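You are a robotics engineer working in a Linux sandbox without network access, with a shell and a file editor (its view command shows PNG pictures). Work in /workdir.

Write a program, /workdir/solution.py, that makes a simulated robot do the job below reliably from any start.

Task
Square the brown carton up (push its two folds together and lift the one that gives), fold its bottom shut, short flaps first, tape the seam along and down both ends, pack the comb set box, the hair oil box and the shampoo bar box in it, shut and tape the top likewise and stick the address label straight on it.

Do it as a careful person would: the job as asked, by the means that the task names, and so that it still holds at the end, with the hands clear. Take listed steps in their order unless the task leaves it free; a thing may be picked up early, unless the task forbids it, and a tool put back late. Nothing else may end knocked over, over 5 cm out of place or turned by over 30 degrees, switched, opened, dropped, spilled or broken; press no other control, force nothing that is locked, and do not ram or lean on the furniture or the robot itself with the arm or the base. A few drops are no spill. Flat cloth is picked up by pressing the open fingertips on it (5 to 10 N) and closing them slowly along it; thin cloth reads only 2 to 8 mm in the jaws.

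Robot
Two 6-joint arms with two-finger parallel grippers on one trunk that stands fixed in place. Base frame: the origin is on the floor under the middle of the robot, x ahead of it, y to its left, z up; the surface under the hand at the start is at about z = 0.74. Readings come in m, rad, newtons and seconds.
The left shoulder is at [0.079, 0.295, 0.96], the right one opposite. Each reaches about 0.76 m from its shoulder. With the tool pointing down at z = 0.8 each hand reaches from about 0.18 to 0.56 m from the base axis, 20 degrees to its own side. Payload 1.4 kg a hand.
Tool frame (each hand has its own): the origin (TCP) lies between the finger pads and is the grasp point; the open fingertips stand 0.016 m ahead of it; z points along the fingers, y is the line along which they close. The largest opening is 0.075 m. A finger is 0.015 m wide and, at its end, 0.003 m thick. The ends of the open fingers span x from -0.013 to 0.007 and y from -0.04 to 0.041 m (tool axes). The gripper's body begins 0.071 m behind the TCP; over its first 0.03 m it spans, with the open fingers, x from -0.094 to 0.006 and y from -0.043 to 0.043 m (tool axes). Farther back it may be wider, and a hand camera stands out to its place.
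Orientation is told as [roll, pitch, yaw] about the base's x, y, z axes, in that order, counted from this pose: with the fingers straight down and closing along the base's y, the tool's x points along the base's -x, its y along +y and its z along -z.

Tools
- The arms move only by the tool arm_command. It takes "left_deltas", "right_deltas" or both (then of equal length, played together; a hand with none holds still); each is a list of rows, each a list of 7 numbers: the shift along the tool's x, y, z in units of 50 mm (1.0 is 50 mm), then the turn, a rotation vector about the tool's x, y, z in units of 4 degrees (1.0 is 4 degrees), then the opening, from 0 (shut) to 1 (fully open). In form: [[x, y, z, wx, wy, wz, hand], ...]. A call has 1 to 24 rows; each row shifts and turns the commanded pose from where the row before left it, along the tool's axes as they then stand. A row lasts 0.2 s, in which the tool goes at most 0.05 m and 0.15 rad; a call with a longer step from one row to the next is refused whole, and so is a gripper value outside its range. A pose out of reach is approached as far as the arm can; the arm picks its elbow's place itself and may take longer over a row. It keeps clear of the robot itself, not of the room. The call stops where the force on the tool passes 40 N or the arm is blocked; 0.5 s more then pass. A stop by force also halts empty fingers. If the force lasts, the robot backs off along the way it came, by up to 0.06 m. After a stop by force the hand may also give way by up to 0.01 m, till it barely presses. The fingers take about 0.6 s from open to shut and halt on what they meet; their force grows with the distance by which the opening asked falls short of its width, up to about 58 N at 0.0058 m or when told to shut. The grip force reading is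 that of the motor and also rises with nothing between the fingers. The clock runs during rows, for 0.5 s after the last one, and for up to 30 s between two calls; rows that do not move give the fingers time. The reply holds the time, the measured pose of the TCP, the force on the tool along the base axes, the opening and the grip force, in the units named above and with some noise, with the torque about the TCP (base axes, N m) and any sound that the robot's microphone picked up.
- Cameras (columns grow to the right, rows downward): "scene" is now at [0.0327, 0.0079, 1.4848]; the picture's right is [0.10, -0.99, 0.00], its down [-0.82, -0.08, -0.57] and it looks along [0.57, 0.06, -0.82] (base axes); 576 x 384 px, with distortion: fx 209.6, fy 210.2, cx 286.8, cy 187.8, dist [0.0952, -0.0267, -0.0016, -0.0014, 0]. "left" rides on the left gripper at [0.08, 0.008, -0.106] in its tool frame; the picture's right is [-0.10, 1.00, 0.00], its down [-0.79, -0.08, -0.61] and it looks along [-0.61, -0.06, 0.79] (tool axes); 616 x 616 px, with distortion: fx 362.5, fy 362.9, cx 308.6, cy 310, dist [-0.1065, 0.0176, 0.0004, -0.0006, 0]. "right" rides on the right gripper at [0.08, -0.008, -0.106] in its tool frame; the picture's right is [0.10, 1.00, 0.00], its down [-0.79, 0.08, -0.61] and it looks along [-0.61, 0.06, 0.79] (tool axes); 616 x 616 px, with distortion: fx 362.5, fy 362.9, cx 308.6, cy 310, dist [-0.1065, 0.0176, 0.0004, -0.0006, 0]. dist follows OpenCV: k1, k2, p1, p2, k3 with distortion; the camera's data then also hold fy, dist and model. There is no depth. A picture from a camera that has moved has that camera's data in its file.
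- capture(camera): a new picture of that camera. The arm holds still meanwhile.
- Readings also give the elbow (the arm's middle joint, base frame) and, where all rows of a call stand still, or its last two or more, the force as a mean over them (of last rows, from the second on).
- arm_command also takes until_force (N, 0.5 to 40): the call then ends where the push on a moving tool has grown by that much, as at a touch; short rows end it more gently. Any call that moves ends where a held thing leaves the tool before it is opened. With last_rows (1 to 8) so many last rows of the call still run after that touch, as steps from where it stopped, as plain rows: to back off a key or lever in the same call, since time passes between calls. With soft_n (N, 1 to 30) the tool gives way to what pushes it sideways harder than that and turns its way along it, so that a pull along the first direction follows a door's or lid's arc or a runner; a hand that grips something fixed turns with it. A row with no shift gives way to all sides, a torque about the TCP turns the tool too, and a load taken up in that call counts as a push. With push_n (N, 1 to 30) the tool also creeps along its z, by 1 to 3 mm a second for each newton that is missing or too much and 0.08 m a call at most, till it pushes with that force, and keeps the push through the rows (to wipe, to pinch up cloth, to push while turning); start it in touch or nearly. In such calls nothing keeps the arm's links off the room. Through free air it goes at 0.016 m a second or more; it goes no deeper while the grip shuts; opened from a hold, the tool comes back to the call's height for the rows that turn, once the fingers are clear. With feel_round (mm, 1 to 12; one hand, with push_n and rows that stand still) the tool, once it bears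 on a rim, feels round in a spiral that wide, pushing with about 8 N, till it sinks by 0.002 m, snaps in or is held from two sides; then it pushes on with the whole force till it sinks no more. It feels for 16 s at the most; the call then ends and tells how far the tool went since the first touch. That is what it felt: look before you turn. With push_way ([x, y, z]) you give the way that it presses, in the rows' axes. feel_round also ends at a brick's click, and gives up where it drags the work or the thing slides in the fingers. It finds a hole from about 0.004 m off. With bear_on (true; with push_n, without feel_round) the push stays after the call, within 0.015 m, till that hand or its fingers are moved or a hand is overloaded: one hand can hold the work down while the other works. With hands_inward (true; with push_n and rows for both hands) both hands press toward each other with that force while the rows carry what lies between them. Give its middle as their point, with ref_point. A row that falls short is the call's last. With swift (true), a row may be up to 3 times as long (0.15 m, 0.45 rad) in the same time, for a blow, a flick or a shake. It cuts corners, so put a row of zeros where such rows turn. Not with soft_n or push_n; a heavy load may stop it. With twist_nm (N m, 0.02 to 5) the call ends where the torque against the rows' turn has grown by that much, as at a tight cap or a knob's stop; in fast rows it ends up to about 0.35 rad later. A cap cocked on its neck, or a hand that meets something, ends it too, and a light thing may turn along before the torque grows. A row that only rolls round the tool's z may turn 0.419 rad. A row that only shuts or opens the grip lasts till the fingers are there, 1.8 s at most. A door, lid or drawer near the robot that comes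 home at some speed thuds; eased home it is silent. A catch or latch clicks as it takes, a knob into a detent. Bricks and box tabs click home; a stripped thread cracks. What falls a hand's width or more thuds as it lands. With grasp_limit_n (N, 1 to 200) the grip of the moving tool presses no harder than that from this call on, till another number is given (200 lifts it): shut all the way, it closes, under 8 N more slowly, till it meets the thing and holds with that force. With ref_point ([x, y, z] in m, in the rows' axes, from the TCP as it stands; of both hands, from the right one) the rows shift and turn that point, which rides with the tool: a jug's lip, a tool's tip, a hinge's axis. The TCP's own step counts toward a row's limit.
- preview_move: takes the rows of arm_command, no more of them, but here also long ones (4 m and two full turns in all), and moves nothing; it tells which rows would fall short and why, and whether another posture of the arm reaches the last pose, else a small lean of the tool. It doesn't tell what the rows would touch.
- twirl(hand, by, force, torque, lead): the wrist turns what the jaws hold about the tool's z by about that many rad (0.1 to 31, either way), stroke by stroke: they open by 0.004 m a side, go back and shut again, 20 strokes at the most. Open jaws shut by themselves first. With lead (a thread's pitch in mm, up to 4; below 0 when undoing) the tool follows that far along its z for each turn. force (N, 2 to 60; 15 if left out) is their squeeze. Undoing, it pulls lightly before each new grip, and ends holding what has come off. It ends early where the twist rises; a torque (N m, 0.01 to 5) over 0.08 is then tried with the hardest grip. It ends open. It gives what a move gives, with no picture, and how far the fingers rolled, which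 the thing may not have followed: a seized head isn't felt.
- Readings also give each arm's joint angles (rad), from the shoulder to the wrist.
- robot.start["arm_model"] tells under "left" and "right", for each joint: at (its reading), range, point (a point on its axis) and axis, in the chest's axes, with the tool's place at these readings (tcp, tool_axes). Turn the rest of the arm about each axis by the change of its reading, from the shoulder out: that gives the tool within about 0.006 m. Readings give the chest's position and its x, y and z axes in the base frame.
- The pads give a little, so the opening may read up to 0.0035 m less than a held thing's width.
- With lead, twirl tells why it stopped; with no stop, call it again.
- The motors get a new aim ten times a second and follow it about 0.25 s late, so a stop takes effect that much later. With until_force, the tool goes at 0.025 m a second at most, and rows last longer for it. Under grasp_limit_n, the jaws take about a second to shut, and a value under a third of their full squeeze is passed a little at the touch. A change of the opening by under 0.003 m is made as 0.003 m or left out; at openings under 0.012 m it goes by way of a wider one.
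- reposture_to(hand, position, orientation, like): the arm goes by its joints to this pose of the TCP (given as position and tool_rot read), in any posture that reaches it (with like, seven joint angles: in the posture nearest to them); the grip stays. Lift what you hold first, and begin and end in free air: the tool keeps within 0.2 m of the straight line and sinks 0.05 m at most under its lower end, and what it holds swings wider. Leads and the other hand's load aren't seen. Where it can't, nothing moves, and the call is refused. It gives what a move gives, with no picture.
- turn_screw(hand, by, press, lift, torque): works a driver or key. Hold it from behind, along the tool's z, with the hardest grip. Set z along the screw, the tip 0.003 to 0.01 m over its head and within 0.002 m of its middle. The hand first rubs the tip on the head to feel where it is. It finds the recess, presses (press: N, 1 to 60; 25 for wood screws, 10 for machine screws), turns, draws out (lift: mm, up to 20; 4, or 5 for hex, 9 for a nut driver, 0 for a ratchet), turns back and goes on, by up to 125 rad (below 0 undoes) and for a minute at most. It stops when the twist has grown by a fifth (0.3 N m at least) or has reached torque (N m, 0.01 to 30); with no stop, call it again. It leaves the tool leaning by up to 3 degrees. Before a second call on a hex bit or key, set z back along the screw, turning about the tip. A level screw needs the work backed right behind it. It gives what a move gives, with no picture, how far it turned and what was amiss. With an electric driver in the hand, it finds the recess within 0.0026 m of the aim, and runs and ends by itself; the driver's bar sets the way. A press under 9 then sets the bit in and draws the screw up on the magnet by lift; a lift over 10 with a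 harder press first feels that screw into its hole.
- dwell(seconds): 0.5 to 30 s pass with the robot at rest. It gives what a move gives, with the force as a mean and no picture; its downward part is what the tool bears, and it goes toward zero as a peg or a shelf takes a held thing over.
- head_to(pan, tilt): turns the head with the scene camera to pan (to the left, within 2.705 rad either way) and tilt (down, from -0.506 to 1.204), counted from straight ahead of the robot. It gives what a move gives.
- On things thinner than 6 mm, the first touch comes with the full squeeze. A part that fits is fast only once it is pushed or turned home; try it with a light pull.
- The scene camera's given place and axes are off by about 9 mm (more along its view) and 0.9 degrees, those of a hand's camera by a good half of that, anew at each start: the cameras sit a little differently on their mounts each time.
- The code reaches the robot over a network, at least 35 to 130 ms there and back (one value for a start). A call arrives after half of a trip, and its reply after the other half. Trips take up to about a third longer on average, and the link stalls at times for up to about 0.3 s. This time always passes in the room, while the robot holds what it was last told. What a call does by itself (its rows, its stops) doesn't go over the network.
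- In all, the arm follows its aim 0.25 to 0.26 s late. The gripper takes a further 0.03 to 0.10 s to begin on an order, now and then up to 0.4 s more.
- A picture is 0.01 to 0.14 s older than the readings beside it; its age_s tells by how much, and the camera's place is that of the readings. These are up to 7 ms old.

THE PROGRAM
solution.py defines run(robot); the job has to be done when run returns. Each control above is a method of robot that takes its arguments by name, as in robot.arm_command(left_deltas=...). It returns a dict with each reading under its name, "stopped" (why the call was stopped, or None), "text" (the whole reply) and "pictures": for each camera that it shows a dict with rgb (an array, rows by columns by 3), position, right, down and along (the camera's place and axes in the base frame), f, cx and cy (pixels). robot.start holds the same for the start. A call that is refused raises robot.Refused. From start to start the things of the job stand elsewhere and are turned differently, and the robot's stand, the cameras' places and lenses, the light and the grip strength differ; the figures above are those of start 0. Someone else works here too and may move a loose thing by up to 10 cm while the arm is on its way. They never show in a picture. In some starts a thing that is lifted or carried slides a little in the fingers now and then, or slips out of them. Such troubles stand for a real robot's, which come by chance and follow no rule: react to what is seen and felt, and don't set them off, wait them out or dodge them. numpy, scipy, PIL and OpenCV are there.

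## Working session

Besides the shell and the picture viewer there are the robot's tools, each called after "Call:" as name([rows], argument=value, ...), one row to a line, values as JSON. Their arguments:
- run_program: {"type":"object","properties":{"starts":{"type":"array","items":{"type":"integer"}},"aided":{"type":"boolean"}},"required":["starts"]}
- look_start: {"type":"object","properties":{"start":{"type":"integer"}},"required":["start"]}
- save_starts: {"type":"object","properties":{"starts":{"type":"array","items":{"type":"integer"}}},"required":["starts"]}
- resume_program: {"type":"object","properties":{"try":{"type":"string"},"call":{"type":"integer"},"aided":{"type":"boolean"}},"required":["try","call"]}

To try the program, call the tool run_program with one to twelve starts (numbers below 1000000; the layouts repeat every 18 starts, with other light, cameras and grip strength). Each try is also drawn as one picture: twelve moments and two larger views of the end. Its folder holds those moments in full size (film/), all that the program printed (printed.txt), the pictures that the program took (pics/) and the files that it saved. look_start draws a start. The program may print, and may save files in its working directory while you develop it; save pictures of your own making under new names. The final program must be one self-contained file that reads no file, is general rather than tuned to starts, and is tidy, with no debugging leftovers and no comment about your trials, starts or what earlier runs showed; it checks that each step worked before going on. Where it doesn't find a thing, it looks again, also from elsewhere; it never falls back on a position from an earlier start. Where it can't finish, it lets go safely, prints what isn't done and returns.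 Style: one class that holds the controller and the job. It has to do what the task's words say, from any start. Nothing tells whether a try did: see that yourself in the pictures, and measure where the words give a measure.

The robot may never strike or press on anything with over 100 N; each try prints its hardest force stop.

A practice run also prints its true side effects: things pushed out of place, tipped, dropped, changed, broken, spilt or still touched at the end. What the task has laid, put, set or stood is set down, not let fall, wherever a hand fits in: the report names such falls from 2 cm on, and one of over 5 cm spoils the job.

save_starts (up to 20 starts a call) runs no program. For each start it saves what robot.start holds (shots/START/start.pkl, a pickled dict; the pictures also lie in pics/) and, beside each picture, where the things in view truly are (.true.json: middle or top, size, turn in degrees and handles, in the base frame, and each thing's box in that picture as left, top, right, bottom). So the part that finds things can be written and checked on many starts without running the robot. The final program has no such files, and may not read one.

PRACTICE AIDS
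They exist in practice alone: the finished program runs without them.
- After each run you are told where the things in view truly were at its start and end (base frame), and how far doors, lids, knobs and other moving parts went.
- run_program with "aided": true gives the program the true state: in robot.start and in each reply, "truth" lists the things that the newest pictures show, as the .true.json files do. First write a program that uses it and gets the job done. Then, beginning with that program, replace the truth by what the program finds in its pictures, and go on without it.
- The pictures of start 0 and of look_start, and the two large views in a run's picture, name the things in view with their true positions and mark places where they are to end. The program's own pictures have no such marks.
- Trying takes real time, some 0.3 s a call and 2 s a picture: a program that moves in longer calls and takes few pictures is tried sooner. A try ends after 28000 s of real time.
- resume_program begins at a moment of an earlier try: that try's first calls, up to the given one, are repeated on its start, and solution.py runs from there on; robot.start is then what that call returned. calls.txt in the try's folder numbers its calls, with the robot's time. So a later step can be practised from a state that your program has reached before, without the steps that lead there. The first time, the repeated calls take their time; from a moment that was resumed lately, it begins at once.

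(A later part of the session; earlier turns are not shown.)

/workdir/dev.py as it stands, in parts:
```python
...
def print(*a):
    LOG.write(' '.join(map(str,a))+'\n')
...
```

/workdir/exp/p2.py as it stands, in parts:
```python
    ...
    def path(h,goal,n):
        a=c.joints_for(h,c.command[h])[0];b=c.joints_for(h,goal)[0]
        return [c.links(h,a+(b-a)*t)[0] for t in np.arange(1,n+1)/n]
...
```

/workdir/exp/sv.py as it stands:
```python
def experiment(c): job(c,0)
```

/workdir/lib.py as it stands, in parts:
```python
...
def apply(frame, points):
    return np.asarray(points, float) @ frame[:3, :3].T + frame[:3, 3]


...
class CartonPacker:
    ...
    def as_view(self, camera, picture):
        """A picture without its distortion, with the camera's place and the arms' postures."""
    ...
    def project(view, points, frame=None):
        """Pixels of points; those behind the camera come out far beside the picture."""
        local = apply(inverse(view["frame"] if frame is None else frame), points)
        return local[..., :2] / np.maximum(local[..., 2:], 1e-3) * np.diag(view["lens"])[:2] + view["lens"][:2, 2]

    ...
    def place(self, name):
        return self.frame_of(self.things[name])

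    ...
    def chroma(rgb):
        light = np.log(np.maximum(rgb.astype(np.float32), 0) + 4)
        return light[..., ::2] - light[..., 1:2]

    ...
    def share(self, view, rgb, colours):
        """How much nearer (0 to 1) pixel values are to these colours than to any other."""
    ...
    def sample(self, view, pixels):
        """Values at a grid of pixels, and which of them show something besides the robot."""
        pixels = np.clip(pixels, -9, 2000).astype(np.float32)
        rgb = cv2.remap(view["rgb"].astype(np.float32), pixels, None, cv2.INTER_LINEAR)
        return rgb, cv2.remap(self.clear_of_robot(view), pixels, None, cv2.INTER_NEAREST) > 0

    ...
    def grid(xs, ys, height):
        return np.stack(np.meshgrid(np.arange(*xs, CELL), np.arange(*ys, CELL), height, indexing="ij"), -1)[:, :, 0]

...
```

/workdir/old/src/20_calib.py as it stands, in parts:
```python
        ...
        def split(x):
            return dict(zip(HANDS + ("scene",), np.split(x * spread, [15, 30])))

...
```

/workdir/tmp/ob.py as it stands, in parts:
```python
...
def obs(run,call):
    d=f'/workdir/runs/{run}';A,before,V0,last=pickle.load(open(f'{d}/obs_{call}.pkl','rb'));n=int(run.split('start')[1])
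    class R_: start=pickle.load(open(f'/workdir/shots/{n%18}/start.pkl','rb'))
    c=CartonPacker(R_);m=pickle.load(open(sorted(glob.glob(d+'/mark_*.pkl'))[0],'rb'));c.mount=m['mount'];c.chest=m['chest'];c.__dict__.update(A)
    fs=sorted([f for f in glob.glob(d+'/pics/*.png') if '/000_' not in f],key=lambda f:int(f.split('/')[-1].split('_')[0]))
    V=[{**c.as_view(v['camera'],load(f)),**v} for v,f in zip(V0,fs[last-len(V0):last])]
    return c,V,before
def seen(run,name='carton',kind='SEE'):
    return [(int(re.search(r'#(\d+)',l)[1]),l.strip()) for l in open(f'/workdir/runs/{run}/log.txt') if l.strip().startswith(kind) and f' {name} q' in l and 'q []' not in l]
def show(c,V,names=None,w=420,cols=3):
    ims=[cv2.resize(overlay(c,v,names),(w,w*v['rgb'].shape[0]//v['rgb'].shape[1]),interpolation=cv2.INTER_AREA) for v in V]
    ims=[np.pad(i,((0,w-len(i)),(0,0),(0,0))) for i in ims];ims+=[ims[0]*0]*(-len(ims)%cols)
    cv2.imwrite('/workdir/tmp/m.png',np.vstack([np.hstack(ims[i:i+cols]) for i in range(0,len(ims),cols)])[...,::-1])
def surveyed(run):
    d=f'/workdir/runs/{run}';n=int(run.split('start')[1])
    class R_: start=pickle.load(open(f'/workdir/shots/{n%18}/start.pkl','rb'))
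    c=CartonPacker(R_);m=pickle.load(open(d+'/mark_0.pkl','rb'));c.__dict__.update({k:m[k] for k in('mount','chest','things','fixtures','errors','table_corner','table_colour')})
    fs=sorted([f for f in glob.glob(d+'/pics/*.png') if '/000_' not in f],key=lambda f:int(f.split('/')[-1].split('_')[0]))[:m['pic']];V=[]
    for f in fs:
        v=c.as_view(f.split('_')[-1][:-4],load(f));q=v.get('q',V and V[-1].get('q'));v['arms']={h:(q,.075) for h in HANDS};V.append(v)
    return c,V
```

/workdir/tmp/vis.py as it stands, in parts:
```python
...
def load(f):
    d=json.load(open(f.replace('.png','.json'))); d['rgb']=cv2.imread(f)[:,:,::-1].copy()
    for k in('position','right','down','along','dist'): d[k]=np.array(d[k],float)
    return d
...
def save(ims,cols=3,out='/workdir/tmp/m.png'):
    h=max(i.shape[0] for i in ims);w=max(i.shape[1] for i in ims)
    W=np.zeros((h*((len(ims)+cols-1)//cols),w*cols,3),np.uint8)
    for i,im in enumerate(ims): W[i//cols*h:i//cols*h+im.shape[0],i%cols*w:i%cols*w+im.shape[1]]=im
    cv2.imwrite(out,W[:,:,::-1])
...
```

```bash
cd /workdir && cat src/40_square.py src/45_flaps.py; cat tmp/dry.py
```

```text
    # ------------------------------------------------------------------ moving the carton

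    def sliding(self):
        """The step that slides the carton as it now is, and that step's settings."""
        if self.stance == "lying":
            return self.slide_flat, {"along": (0, -0.09, 0.09), "tilt": (14, 10, 30), "lean": (10, -20, 35)}
        return self.slide_standing, {"left": (0, -40, 60), "right": (45, -40, 60)}

    def slide_flat(self, x, y, yaw, along, tilt, lean):
        """Push the flat carton's two folds together and, so held, slide it to another place."""
        start, goal = self.place("carton"), on_table(x, y, yaw)
        places = [blend(start, goal, t) for t in (0.25, 0.5, 0.75, 1)]

        def fold(side, frame, gap=0.0, height=0.0025, force=0.0):
            point = (along, side * (LENGTH / 2 + 0.003 + gap) - WIDTH * (side < 0), height)
            return touch(frame, point, rot(X, -side * tilt) @ down(0, lean), -side * force * Y, finger=side)

        self.touched = ("carton",)
        self.sweep("carton", *places)
        for h in HANDS:
            self.travel(h, fold(SIDE[h], start, 0.008, 0.07)[0], FULL_OPENING)
        self.glance("carton")
        self.both(lambda s: fold(s, start, 0.008, 0.02))
        self.settle(*HANDS)
        self.both(lambda s: [fold(s, start, 0.007), fold(s, start), fold(s, start, force=5)], 0.3)
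        self.stand("carton", goal)
        self.both(lambda s: [fold(s, place, 0, 0.014, 6) for place in [start] + places] + [fold(s, goal, 0, 0.006, 6)], 0.4)
        self.both(lambda s: [fold(s, goal, 0, 0.006), fold(s, goal, 0.007, 0.007), fold(s, goal, 0.008, 0.06)], 0.6)

    @staticmethod
    def end_wall(side, frame, x, z, gap, force, lean, lift=0.0):
        """Waypoint with closed fingertips at one of the carton's end walls."""
        rotation = rot(Y, -lean) @ (rot(X, -45) @ down(-12) if side > 0 else rot(X, 34) @ down(-26))
        return touch(frame, (x, side * (LENGTH / 2 + 0.0035 + gap), z), rotation, (0, -side * force, lift))

    def clamp(self, wall):
        """Close in on the carton from both ends; wall(side, gap, force) gives the waypoints."""
        self.touched = ("carton",)
        for h in HANDS:
            self.travel(h, wall(SIDE[h], 0.035, 0)[0], 0.0)
        self.glance("carton")
        self.both(lambda s: wall(s, 0.015, 0))
        self.settle(*HANDS)
        self.both(lambda s: wall(s, 0.002, 0), 0.3)
        self.both(lambda s: wall(s, 0.002, CLAMP), 0.5)
        self.check(abs((self.miss("left") - self.miss("right")) @ self.place("carton")[:3, 1]) < 0.012, "the carton is not between the hands")

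    def slide_standing(self, x, y, yaw, left, right):
        """Hold the carton between two fingertips and slide it to another place."""
        start, height = self.place("carton"), self.rim()[2, 3] - TABLE - 0.03
        goal = on_table(x, y, yaw + np.clip(yaw - yaw_of(start), -2.5, 2.5) * (self.stance == "upright"))
        places = [blend(start, goal, t) for t in (0.25, 0.5, 0.75, 1)]

        def wall(side, gap, force, frame=start, up=0.0):
            return self.end_wall(side, frame, 0, height + up, gap, force, left if side > 0 else right)

        self.sweep("carton", *places)
        self.clamp(wall)
        self.stand("carton", goal)
        self.both(lambda s: [wall(s, 0.002, CLAMP, place, 0.003) for place in places]
                  + [wall(s, 0.002, CLAMP, goal), wall(s, 0.002, 0, goal)], 0.5)
        self.both(lambda s: wall(s, 0.035, 0, goal))

    # ------------------------------------------------------------------ squaring up

    def pin_lip(self, lip):
        """Press on the strip by which the lower layer stands out. Its height is felt against the table's."""
        def press(x):
            self.move(left=lip(x, 0.005, 8), speed=0.25)
            return apply(self.tool("left"), TIP)[2] - TABLE

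        table = press(-0.144)
        for x, rise in ((-0.131, 0.0075), (-0.128, 0.009), (-0.125, 0.006), (-0.122, 0.0105)):
            height = 0.01 if self.rehearsing else table + rise
            self.move(left=[shifted(self.aim["left"], 0.008 * Z), (lip(x - 0.013, height)[0], 0 * Z)], speed=0.5)
            self.settle("left", tolerance=0.0008)
            self.move(left=lip(x, height), speed=0.25)
            if 0.0012 < press(x) - table < 0.0052 or self.rehearsing:
                return
        raise Failed("the lower layer is not under the finger")

    def open_up(self, to, along, tilt, lean, pitch, swing):
        """Pin the lower layer, push the right fold towards the left one and lift it.

        Then, with the fingers astride that fold, hold the walls well past square, so that they spring back to square.
        """
        carton, start = self.place("carton"), self.angle("corner")

        def lip(x, z, force=0.0):
            return touch(carton, (x, -0.02, z), tool_axes(rot(Y, pitch) @ rot(Z, -swing) @ X, Y), -force * Z)

        def fold(angle, gap=0.0, up=0.0):
            point = (along, -LENGTH / 2 - gap, up) + rot(X, -angle) @ (-0.157 * Y)
            return touch(carton, point, rot(X, tilt) @ down(0, lean), finger=-1)

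        def astride(angle, force=0.0, gap=0.0, up=0.0):
            over = 0.072 - 0.013 * np.tan(np.radians(angle - 90)) - gap
            point = (along, over - LENGTH / 2, 0.007 + up) + rot(X, -angle) @ (-WIDTH * Y)
            return touch(carton, point, rot(X, 10) @ down(0, min(lean, 25)), -force * Z, finger=1)

        self.touched = ("carton",)
        if start < 75:
            start *= start > 10
            self.travel("left", lip(-0.147, 0.04)[0], 0.0)
            self.travel("right", fold(start, 0.023, 0.07)[0], FULL_OPENING)
            self.glance("carton")
            self.move(lip(-0.144, 0.012), fold(start, 0.023, 0.02))
            self.settle(*HANDS)
            self.pin_lip(lip)
            self.move(right=[fold(start, 0.022, 0.004), fold(start, 0.007, 0.004)], speed=0.25)
            self.move(right=[fold(a) for a in (5, 12, 25, 45, 60, 75, 90, 100) if a > start], speed=0.4)
            self.bend(corner=100)
            self.move(right=[astride(100), astride(100, 4)], speed=0.4)
            self.move(left=[lip(-0.14, 0.018), lip(-0.15, 0.04)])
        else:
            self.travel("right", astride(start, 0, 0.012, 0.05)[0], FULL_OPENING)
            self.glance("carton")
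            self.move(right=[astride(start, 0, 0.012, 0.003), astride(start), astride(start, 4)], speed=0.4)
        self.move(right=[astride(a, f) for a, f in zip(np.linspace(self.angle("corner"), to, 5)[1:], (4, 3, 2, 1))], speed=0.4)
        self.bend(corner=to)
        self.sweep("carton", carton)
        self.wait(15)
        self.bend(corner=SPRING * to)
        self.move(right=[astride(a, 0, 0, 0.002) for a in np.linspace(to, 100, 4)] + [astride(85, 0, 0, 0.01), astride(85, 0, 0.01, 0.05)], speed=0.4)

    # ------------------------------------------------------------------ turning the carton

    def stand_up(self, x, y, yaw, swing):
        """Take the lying carton by its uppermost bottom flap and stand it on its top flaps."""
        start, goal = self.place("carton") @ pose(0.135 * X), on_table(x, y, yaw) @ pose(-0.0865 * X)
        stages = [(start, 16, 0), (blend(start, goal, 0.2), 25, 0.02), (goal, 50, 0.02), (goal, 70, 0.015)]

        def flap(foot, turn, slope, back=0.0, up=0.0):
            hinge = foot @ pose(rot(Y, turn) @ (-0.185, 0, 0.1715) + up * Z, rot(Y, slope))
            return hinge @ pose(-(0.062 + back) * X, rot(Y, -90) @ down(90) @ rot(Y, -swing))

        self.touched = ("carton",)
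        self.sweep("carton", *[foot @ pose(up * Z, rot(Y, turn)) @ pose(-0.135 * X) for foot, turn, up in stages])
        self.travel("right", flap(start, 0, 16, 0.05), FULL_OPENING)
        self.glance("carton")
        self.settle("right")
        self.move(right=flap(start, 0, 16), speed=0.5)
        self.settle("right")
        self.grip("right", 0.0, 30)
        self.stance = "upside down"
        self.stand("carton", on_table(x, y, yaw))
        self.move(right=[flap(foot, turn, turn, up=up) for foot, turn, up in stages], speed=0.6)
        self.move(right=[(flap(goal, 70, 70), -2 * Z), flap(goal, 80, 72), flap(goal, 90, 74), 0 * Z], speed=0.4)
        self.grip("right", 0.05)
        self.move(right=[flap(goal, 90, 68, 0.015), flap(goal, 90, 55, 0.02, 0.05), flap(goal, 90, 50, 0.02, 0.08)])

    def roll_over(self, x, y, yaw):
        """Hold the carton between two fingertips, near its closed end, and roll it away by a quarter turn.

        The stages give its turn from upside down, where the edge that it rests on is and how hard the hands bear down.
        """
        length, goal, first = HEIGHT + FLAP + 0.001, on_table(x, y, yaw), self.stance == "upside down"
        halfway = pose((0.01 - length / 2) * X)
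        stages = [(0, .0865, 0), (10, .05, 0), (20, .01, 0), (32, -.03, 0), (42, -.03, 1), (52, -.03, 1), (62, -.03, 1),
                  (72, -.03, 0), (81, -.03, 0), (90, -.03, 0), (90.1, .01, 0)] if first else \
                 [(90.1, .01, 0), (91, .01, 3), (100, .01, 3), (110, .01, 3), (120, .01, 2.5), (130, .01, 2), (140, 0, 0),
                  (150, -.02, 0), (165, -.05, 0), (180, -.0865, 0)]
        rolled = [pose(pivot * X, rot(Y, turn)) @ pose((-0.0865, 0, -length * (turn > 90))) for turn, pivot, _ in stages]
        start = self.place("carton") @ (np.eye(4) if first else inverse(halfway))

        def wall(side, gap, force, frame=start, stage=0, up=0.0):
            (turn, _, press), (out, _, height) = stages[stage], apply(rolled[stage], (-0.066, 0, 0.164))
            return self.end_wall(side, frame, out, height + up, gap, force, (side < 0) * np.interp(turn, (90, 180), (50, 15)), -press)

        turning, own = [blend(start, goal, t) for t in (0.25, 0.5, 0.75, 1)], inverse(start @ rolled[0]) @ self.place("carton")
        self.sweep("carton", *[frame @ rolled[0] @ own for frame in turning], *[goal @ frame @ own for frame in rolled[1::2]])
        self.clamp(wall)
        self.stance = "on its side" if first else "upright"
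        self.bend(corner=90, near=0, left=0, far=0, right=0)
        self.stand("carton", goal @ halfway if first else goal)
        self.both(lambda s: [wall(s, 0.002, CLAMP, place, 0, 0.004 * first) for place in turning], 0.5)
        self.both(lambda s: [wall(s, 0.002, CLAMP, goal, i) for i in range(1, len(stages))] + [wall(s, 0.002, 0, goal, -1)], 0.5)
        self.both(lambda s: wall(s, 0.03, 0, goal, -1, 0.01))

    # ------------------------------------------------------------------ folding the flaps

    def hinge(self, name, angle):
        """Frame on a flap's crease: z runs along the flap as it stands at an angle, x towards its inner side."""
        frame, size = self.parts("carton")[(ANGLES[name] - ANGLES["near"]) * (2 if self.stance == "upright" else 3)]
        return frame @ pose(size[2] / 2 * Z, rot(Y, angle))

    def on_flap(self, name, angle, rotation, force, along, radius, off):
        """Waypoint with closed fingertips on the outside of a flap; the rotation is in the carton's axes."""
        hinge = self.hinge(name, angle)
        return tip_at(apply(hinge, (-off, along, radius)), self.place("carton")[:3, :3] @ rotation), force * hinge[:3, 0]

    def bend_flap(self, name, to, along, tilt):
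        """Pinch a flap and bend it in, bearing down so that the carton stays put. A new crease is stiff."""
        hand, side, start = "right" if name in HANDS else "left", 1 if name in ("near", "right") else -1, self.angle(name)

        def pinch(angle, back=0.0):
            return self.hinge(name, angle) @ pose((0, side * along, 0.063), rot(X, -side * tilt) @ down(-90 * side)) @ pose(-back * Z)

        self.touched = ("carton",)
        self.travel(hand, pinch(start, 0.05), 0.05)
        self.glance("carton")
        self.settle(hand)
        self.move(**{hand: pinch(start)}, speed=0.6)
        self.settle(hand)
        self.move(**{hand: 0.015})
        self.grip(hand, 0.0, 30)
        self.check(0.001 < self.width(hand) < 0.007, f"the {name} flap is not between the fingers")
        angles = np.linspace(start, to, 7)
        self.follow(hand, [[-5 * Z]] + [[pinch(a) for a in angles[i:i + 2]] for i in (1, 3, 5)], 0.025, f"the {name} flap jams", 0.6)
        self.wait(5 if to > 60 else 1)
        self.bend(**{name: 0.56 * to})
        self.move(**{hand: [pinch(0.75 * to), (pinch(0.57 * to), 0 * Z)]})
        self.grip(hand, 0.03)
        self.move(**{hand: pinch(0.57 * to, 0.06)})

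    def shut_near(self, tilt):
        """Push both short flaps deep into the carton, so that they spring back to level, and bend the near flap in.

        Where packed things stop the right short flap, the right hand holds it down till the near flap lies on it.
        """
        packed = self.stance == "upright"
        deepest = {1: 149, -1: 118 if packed else 149}

        def flap(side, angle, force=0.0, x=0.0, radius=0.065, off=0.005):
            rotation = rot(Y, -np.interp(angle, (0, 90), (22, 12))) @ down(-90 * side, np.interp(angle, (90, 156), (35, 16)))
            return self.on_flap(HANDS[side < 0], angle, rotation, force, side * x, radius, off)

        def leave(side):
            return [flap(side, a) for a in (135, 120, 105, 90, 70, 50)] + [flap(side, 10, 0, 0, 0.1, 0.03)]

        self.touched = ("carton",)
        for h in HANDS:
            self.travel(h, flap(SIDE[h], 10, 0, 0, 0.1, 0.03)[0], 0.0)
        self.glance("carton")
        self.both(lambda s: flap(s, 10, off=0.01))
        self.settle(*HANDS)
        self.both(lambda s: [flap(s, min(a, deepest[s]), min(a / 30, 4)) for a in np.linspace(30, 149, 10)], 0.6)
        self.wait(8)
        self.bend(left=93, right=93)
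        self.move(leave(1), [flap(-1, 105, 2), flap(-1, 98, 2, 0.03)] if packed else leave(-1))
        self.bend_flap("near", 80, 0.106, tilt)
        if packed:
            self.move(right=[(shifted(self.aim["right"], 0.01 * Z), 0 * Z), shifted(self.aim["right"], (0, -0.02, 0.1))], speed=0.6)

    def shut_far(self, tilt, lean):
        """Bend the far flap in while the right hand presses the near one flat, out of the other hand's way."""
        start = self.angle("near")

        def press(angle, force=0.0, off=0.0):
            return self.on_flap("near", angle, rot(Y, -lean) @ down(90, lean), force, -0.07, 0.055, 0.003 + off)

        self.touched = ("carton",)
        self.travel("right", shifted(press(start, off=0.015)[0], 0.04 * Z), 0.0)
        self.glance("carton")
        self.move(right=press(start, off=0.012))
        self.move(right=[press(a, f) for a, f in zip(np.linspace(start, 90, 5), (0, 2, 4, 5, 6))], speed=0.5)
        self.bend(near=90)
        self.bend_flap("far", 80, 0.106, tilt)
        self.bend(near=50)
        self.move(right=[press(90), press(70), press(48), press(48, off=0.02), shifted(press(48, off=0.02)[0], 0.04 * Z)], speed=0.6)
# offline run of the whole job on the model: python3 tmp/dry.py layouts [stages]
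import sys,json,glob,pickle,time,os;sys.path.insert(0,'/workdir')
from lib import *
np.set_printoptions(precision=3,suppress=True,linewidth=220,legacy='1.25')
def nm(f): return getattr(f,'__name__',None) or f.func.__name__+str(tuple(round(a,3) if isinstance(a,float) else a for a in f.args))
def top(c): return ' '.join(f"{'-'.join(k) if isinstance(k,tuple) else k}={v:.1f}@{c.where.get(k)}" for k,v in sorted(c.strains.items(),key=lambda t:-t[1]) if v>.15)
class Dry(CartonPacker):
    quiet=.5
    def call(s,*a,**k): return s.state
    def play(s,rows):
        for h in rows: s.opening[h],s.push[h],s.aim[h]=rows[h][-1]
    where={}
    def strain(s,w,m,c):
        if s.tolerated==np.inf and max(0,1-m/c)**2>s.strains.get(w,0):
            f=sys._getframe(1)
            while f.f_code.co_name in('judge','move','travel','both','sweep','follow','stand'): f=f.f_back
            s.where[w]=f'{f.f_code.co_name}+{f.f_lineno-f.f_code.co_firstlineno}'
        super().strain(w,m,c)
    def way(s,h,goal,op):
        t=time.time();r=super().way(h,goal,op)
        if r is None or time.time()-t>3:
            f=sys._getframe(2);P=[s.aim[h]]+list(s.by_joints(h,s.motor_angles(h,s.aim[h]),s.motor_angles(h,goal)));B=[s.balls(h,p,op) for p in P];o=HANDS[h=='left'];o=s.balls(o,s.aim[o],s.opening[o])
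            G={'arms':[s.gap_between(b,o)-.012 for b in B],'body':[s.body_gap(h,p,b) for p,b in zip(P,B)],**{n:[(distances(b[0],*solids(x))-b[1][:,None]).min() for b in B] for n,x in s.obstacles().items()}}
            print('   NO WAY' if r is None else '   slow way',h,f'{f.f_code.co_name}+{f.f_lineno-f.f_code.co_firstlineno}',{k:np.array([g[0],min(g),g[-1]]) for k,g in G.items() if min(g)<.025},round(s.reach(h,[s.aim[h]]),2),round(s.reach(h,[goal]),2),f'{time.time()-t:.0f}s')
        return r
    def settle(s,*a,**k): pass
    def miss(s,h): return 0*Z
    def tool(s,h): return s.aim[h]
    def pin_lip(s,lip):
        with contextlib.suppress(Failed) if not s.rehearsing else contextlib.nullcontext(): super().pin_lip(lip)
    def check(s,c,m):
        if 'fingers' not in m: super().check(c,m)
    def observe(s,n): s.withdraw(s.centre(n))
    def glance(s,n): pass
    def tape_is_on(s): return True
    def packed_share(s,n): return s.things[n][2]>TABLE+BOXES[n][2]/2+.004
    def regain_command(s,h): pass
    def back_off(s): raise RuntimeError('gave up')
    def do(s,step,**k):
        t=time.time();st,v=s.plan(step,**k)
        if st<s.quiet and ('slide' in nm(step) or nm(step)=='turn'): print('  ',nm(step)[:5],np.array([v['x'],v['y'],v['yaw']]))
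        if st>=s.quiet: print(f"   {nm(step)} {st:.2f}",{a:round(b,3 if abs(b)<1 else 0) for a,b in v.items()},top(s),f'{time.time()-t:.0f}s')
        step(**v)
    def station(s,step,start,**k):
        t=time.time();r=super().station(step,start,**k)
        if r[0]>=s.quiet: print(f'     station {nm(step)} {r[0]:.2f}',np.array(r[1]),top(s),f'{time.time()-t:.0f}s')
        return r
def layout(n):
    class R: start=pickle.load(open(f'/workdir/shots/{n}/start.pkl','rb'))
    c=Dry(R);f=sorted(glob.glob(f'/workdir/tmp/lay_{n}.pkl'))
    if f:
        d=pickle.load(open(f[0],'rb'));c.__dict__.update({k:d[k] for k in('things','fixtures','errors','table_corner')})
    else:
        T={t['name']:t for f in glob.glob(f'/workdir/shots/{n}/pics/*.true.json') for t in json.load(open(f))['things']}
        b=T['brown carton'];c.things['carton']=np.r_[b['centre'][:2],TABLE,0,0,b['yaw']+90,2,0,0,0,0];C=c.place('carton')
        g=T.get('red tape gun',dict(centre=apply(C,(0,-.37,0)),yaw=b['yaw']+90));c.things['gun']=np.r_[g['centre'][:2],TABLE,0,0,g['yaw']]
        for k in[*BOXES,'label']: t=T[k if k!='label' else 'address label'];c.things[k]=np.r_[t['centre'],0,0,t['yaw']+90]
        c.note_feeder();c.table_corner=pose((0,0,0))@C@pose((-.19,.48,0))
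        c.fixtures['table']=c.table_corner @ pose((1, -1, -0.1)), (2.02, 2, 0.2);c.fixtures['wall']=c.table_corner @ pose((0, 0.1, 0)), (4, 0.2, 2)
        c.fixtures['leaflet']=C@pose((.29,-.19,0),rot(Y,18))@pose((.04,0,.1425)),(.09,.44,.285)
    for h in HANDS: c.aim[h]=c.true_pose(h,np.radians(REST))
    return c
def marked(run,k):
    class R: start=pickle.load(open(f'/workdir/shots/{int(run.split("start")[1])%18}/start.pkl','rb'))
    c=Dry(R);d=pickle.load(open(f'/workdir/runs/{run}/mark_{k}.pkl','rb'));d.pop('state');c.__dict__.update(d);c.leeway=.012;return c
if __name__=='__main__' and ':' in sys.argv[1]:
    for it in sys.argv[1].split(','):
        run,k=it.split(':');k=int(k);run=run if '_' in run else '076_start'+run;c=marked(run,k);print(run,k,c.things['carton'][[0,1,5]]);t=time.time()
        if len(sys.argv)>3: c.quiet=float(sys.argv[3])
        try:
            for what,st in c.stages()[k:int(sys.argv[2])]: st()
        except (Failed,RuntimeError) as e: print('   FAILED in',what,e)
        print(f'   {time.time()-t:.0f}s')
elif __name__=='__main__':
    for n in map(int,sys.argv[1].split(',')):
        c=layout(n);print('LAYOUT',n,c.things['carton'][[0,1,5]],'gun',c.things['gun'][[0,1,5]]);t=time.time()
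        if len(sys.argv)>3: c.quiet=float(sys.argv[3])
        try:
            for what,st in c.stages()[:int(sys.argv[2]) if len(sys.argv)>2 else None]: st()
        except (Failed,RuntimeError) as e: print('   FAILED in',what,e)
        print(f'   {time.time()-t:.0f}s')
```

```bash
cd /workdir && cat > tmp/pk.py <<'EOF'
import sys;sys.path.insert(0,'/workdir/tmp')
from ob import *
rows=[]
for run in sorted(glob.glob('/workdir/runs/078_*')):
    r=run.split('/')[-1];n=int(r.split('start')[1])
    class R_: start=pickle.load(open(f'/workdir/shots/{n%18}/start.pkl','rb'))
    c=CartonPacker(R_);m=pickle.load(open(run+'/mark_8.pkl','rb'));c.__dict__.update({k:m[k] for k in('mount','chest','things','errors','table_colour','stance')})
    fs=sorted(glob.glob(run+'/pics/*.png'),key=lambda f:int(f.split('/')[-1].split('_')[0]));N=[int(f.split('/')[-1].split('_')[0]) for f in fs]
    single=[f for i,f in enumerate(fs[:-1]) if 'left' in f and N[i+1]!=N[i]+1 and N[i]>300]
    names=[l.split()[2] for l in open(run+'/log.txt') if 'PACKED' in l];calls=[int(l.split()[1][1:]) for l in open(run+'/log.txt') if 'PACKED' in l]
    out=[]
    for f,nm,call in zip(single,names,calls):
        o=max(k for k,l in seen(r) if k<call);c.things['carton']=pickle.load(open(f'{run}/obs_{o}.pkl','rb'))[0]['things']['carton']
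        v=c.as_view('left',load(f));v['clear']=v['valid']
        rgb,clear=c.sample(v,c.project(v,apply(c.place('carton'),c.grid((-.08,.08),(-.115,.115),.048))))
        ch=c.chroma(rgb)-c.table_colour['left'];a=CELL**2/(.042*.125)
        sh=c.share(v,rgb,('orange',))
        out.append(f"{nm[0]}: "+' '.join(f'{np.sum(x)*a:.1f}' for x in(sh>.6,(sh>.6)&(ch[...,1]<-.55),(sh>.6)&(ch[...,1]<-.7),(sh>.6)&(ch[...,1]<-.85))))
        if len(rows)<24: rows.append(np.hstack([rgb*1.5,np.repeat((np.clip(-ch[...,1:],0,1.2)*200),3,2)]))
    print(r,' | '.join(out))
cv2.imwrite('/workdir/tmp/m.png',cv2.resize(np.vstack([np.hstack(rows[i:i+6]) for i in range(0,24,6)]).clip(0,255).astype(np.uint8)[...,::-1],None,fx=2.2,fy=2.2))
EOF
python3 tmp/pk.py
```

```text
078_start30 c: 1.3 0.3 0.0 0.0 | c: 0.9 0.1 0.0 0.0 | h: 1.6 0.7 0.4 0.1 | s: 1.4 0.6 0.4 0.2
078_start32 c: 1.3 0.2 0.0 0.0 | h: 2.0 1.0 0.7 0.4 | s: 1.8 0.8 0.6 0.3
078_start33 c: 0.8 0.1 0.0 0.0 | h: 1.4 0.5 0.3 0.1 | s: 1.4 0.4 0.2 0.1
078_start34 c: 0.9 0.1 0.0 0.0 | h: 1.6 0.8 0.6 0.3 | s: 1.4 0.7 0.5 0.3
078_start36 c: 0.9 0.1 0.0 0.0 | h: 1.4 0.6 0.2 0.0 | s: 1.3 0.6 0.3 0.0
078_start37 c: 0.9 0.1 0.0 0.0 | h: 1.5 0.5 0.2 0.0 | s: 1.6 0.6 0.2 0.0
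078_start38 c: 0.9 0.2 0.0 0.0 | h: 1.6 0.8 0.6 0.3 | s: 1.5 0.7 0.5 0.3
078_start39 c: 1.4 0.1 0.0 0.0 | h: 2.0 0.9 0.6 0.3 | s: 1.8 0.8 0.5 0.2 | s: 1.5 0.6 0.5 0.2
078_start41 c: 0.9 0.0 0.0 0.0 | h: 1.5 0.4 0.1 0.0 | s: 1.3 0.4 0.2 0.0
078_start42 c: 1.5 0.3 0.1 0.0 | h: 1.9 1.0 0.6 0.4 | s: 1.7 0.9 0.6 0.4
078_start44 c: 0.8 0.0 0.0 0.0 | h: 1.4 0.5 0.2 0.0 | s: 1.4 0.6 0.4 0.1
078_start49 h: 1.7 0.5 0.2 0.0 | c: 1.7 0.4 0.2 0.0 | c: 1.4 0.4 0.2 0.0 | s: 1.3 0.4 0.2 0.0 | s: 1.2 0.4 0.2 0.1
```

View /workdir/tmp/m.png

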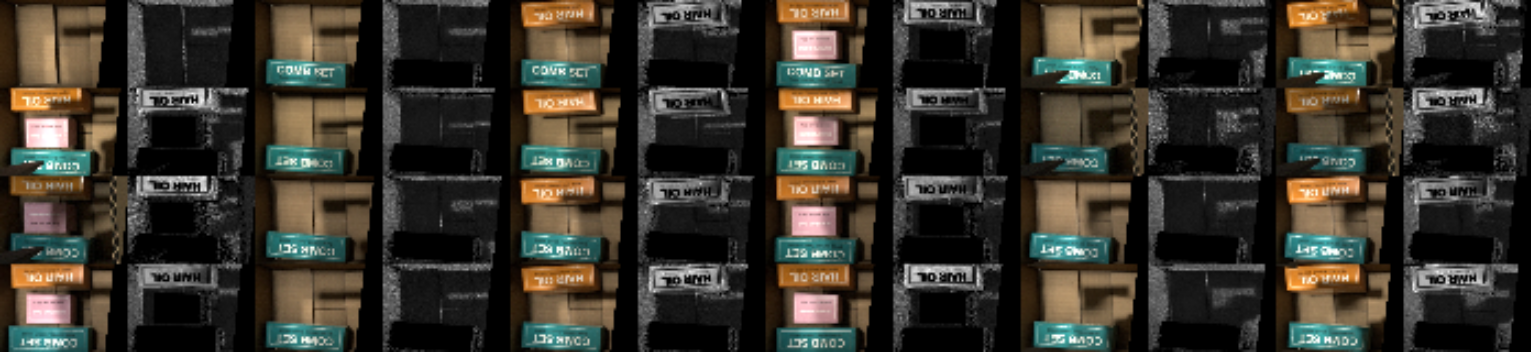

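```bash
cd /workdir && python3 - <<'EOF'
import re
s=open('tmp/pk.py').read()
a=s.index("        out.append(");b=s.index("        if len(rows)")
s=s[:a]+"""        br=rgb.max(2);lit=br>.8*np.percentile(br[clear],70)
        out.append(f"{nm[0]}: "+' '.join(f'{np.sum(clear&lit&(c.share(v,rgb,LOOKS[k])>.55))*CELL**2/BOXES[k][0]/BOXES[k][1]:.2f}' for k in BOXES))
"""+s[b:]
open('tmp/pk.py','w').write(s)
EOF
python3 tmp/pk.py
```

```text
078_start30 c: 0.00 0.00 0.00 | c: 0.43 0.00 0.00 | h: 0.38 0.80 0.00 | s: 0.13 0.62 0.92
078_start32 c: 0.61 0.00 0.00 | h: 0.54 0.66 0.00 | s: 0.40 0.57 0.96
078_start33 c: 0.43 0.00 0.00 | h: 0.42 0.62 0.00 | s: 0.26 0.54 0.93
078_start34 c: 0.58 0.00 0.00 | h: 0.57 0.69 0.00 | s: 0.52 0.58 0.85
078_start36 c: 0.49 0.00 0.00 | h: 0.47 0.68 0.00 | s: 0.28 0.72 0.98
078_start37 c: 0.50 0.00 0.00 | h: 0.46 0.65 0.00 | s: 0.30 0.75 0.96
078_start38 c: 0.52 0.00 0.00 | h: 0.40 0.76 0.00 | s: 0.15 0.69 1.01
078_start39 c: 0.56 0.00 0.00 | h: 0.49 0.76 0.00 | s: 0.52 0.74 0.00 | s: 0.26 0.56 0.97
078_start41 c: 0.58 0.00 0.00 | h: 0.54 0.60 0.00 | s: 0.31 0.59 0.87
078_start42 c: 0.37 0.00 0.00 | h: 0.28 0.84 0.00 | s: 0.09 0.73 0.89
078_start44 c: 0.53 0.00 0.00 | h: 0.50 0.66 0.00 | s: 0.31 0.57 0.96
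078_start49 h: 0.00 0.45 0.00 | c: 0.00 0.46 0.00 | c: 0.45 0.48 0.00 | s: 0.46 0.48 0.00 | s: 0.43 0.37 0.95
```

```bash
cd /workdir && python3 - <<'EOF'
from PIL import Image
d='runs/080_start48/pics/'
ims=[Image.open(d+f).convert('RGB').rotate(180 if 'scene' not in f else 0) for f in ('464_right.png','489_right.png','495_right.png','501_right.png','496_scene.png','494_left.png')]
W=Image.new('RGB',(616*3,616*2))
for i,im in enumerate(ims):
    if im.size[0]==576: im=im.crop((390,140,570,320)).resize((616,616),Image.LANCZOS)
    W.paste(im,(i%3*616,i//3*616))
W.resize((1500,1000)).save('tmp/m.png')
EOF
```

```text
(no output)
```

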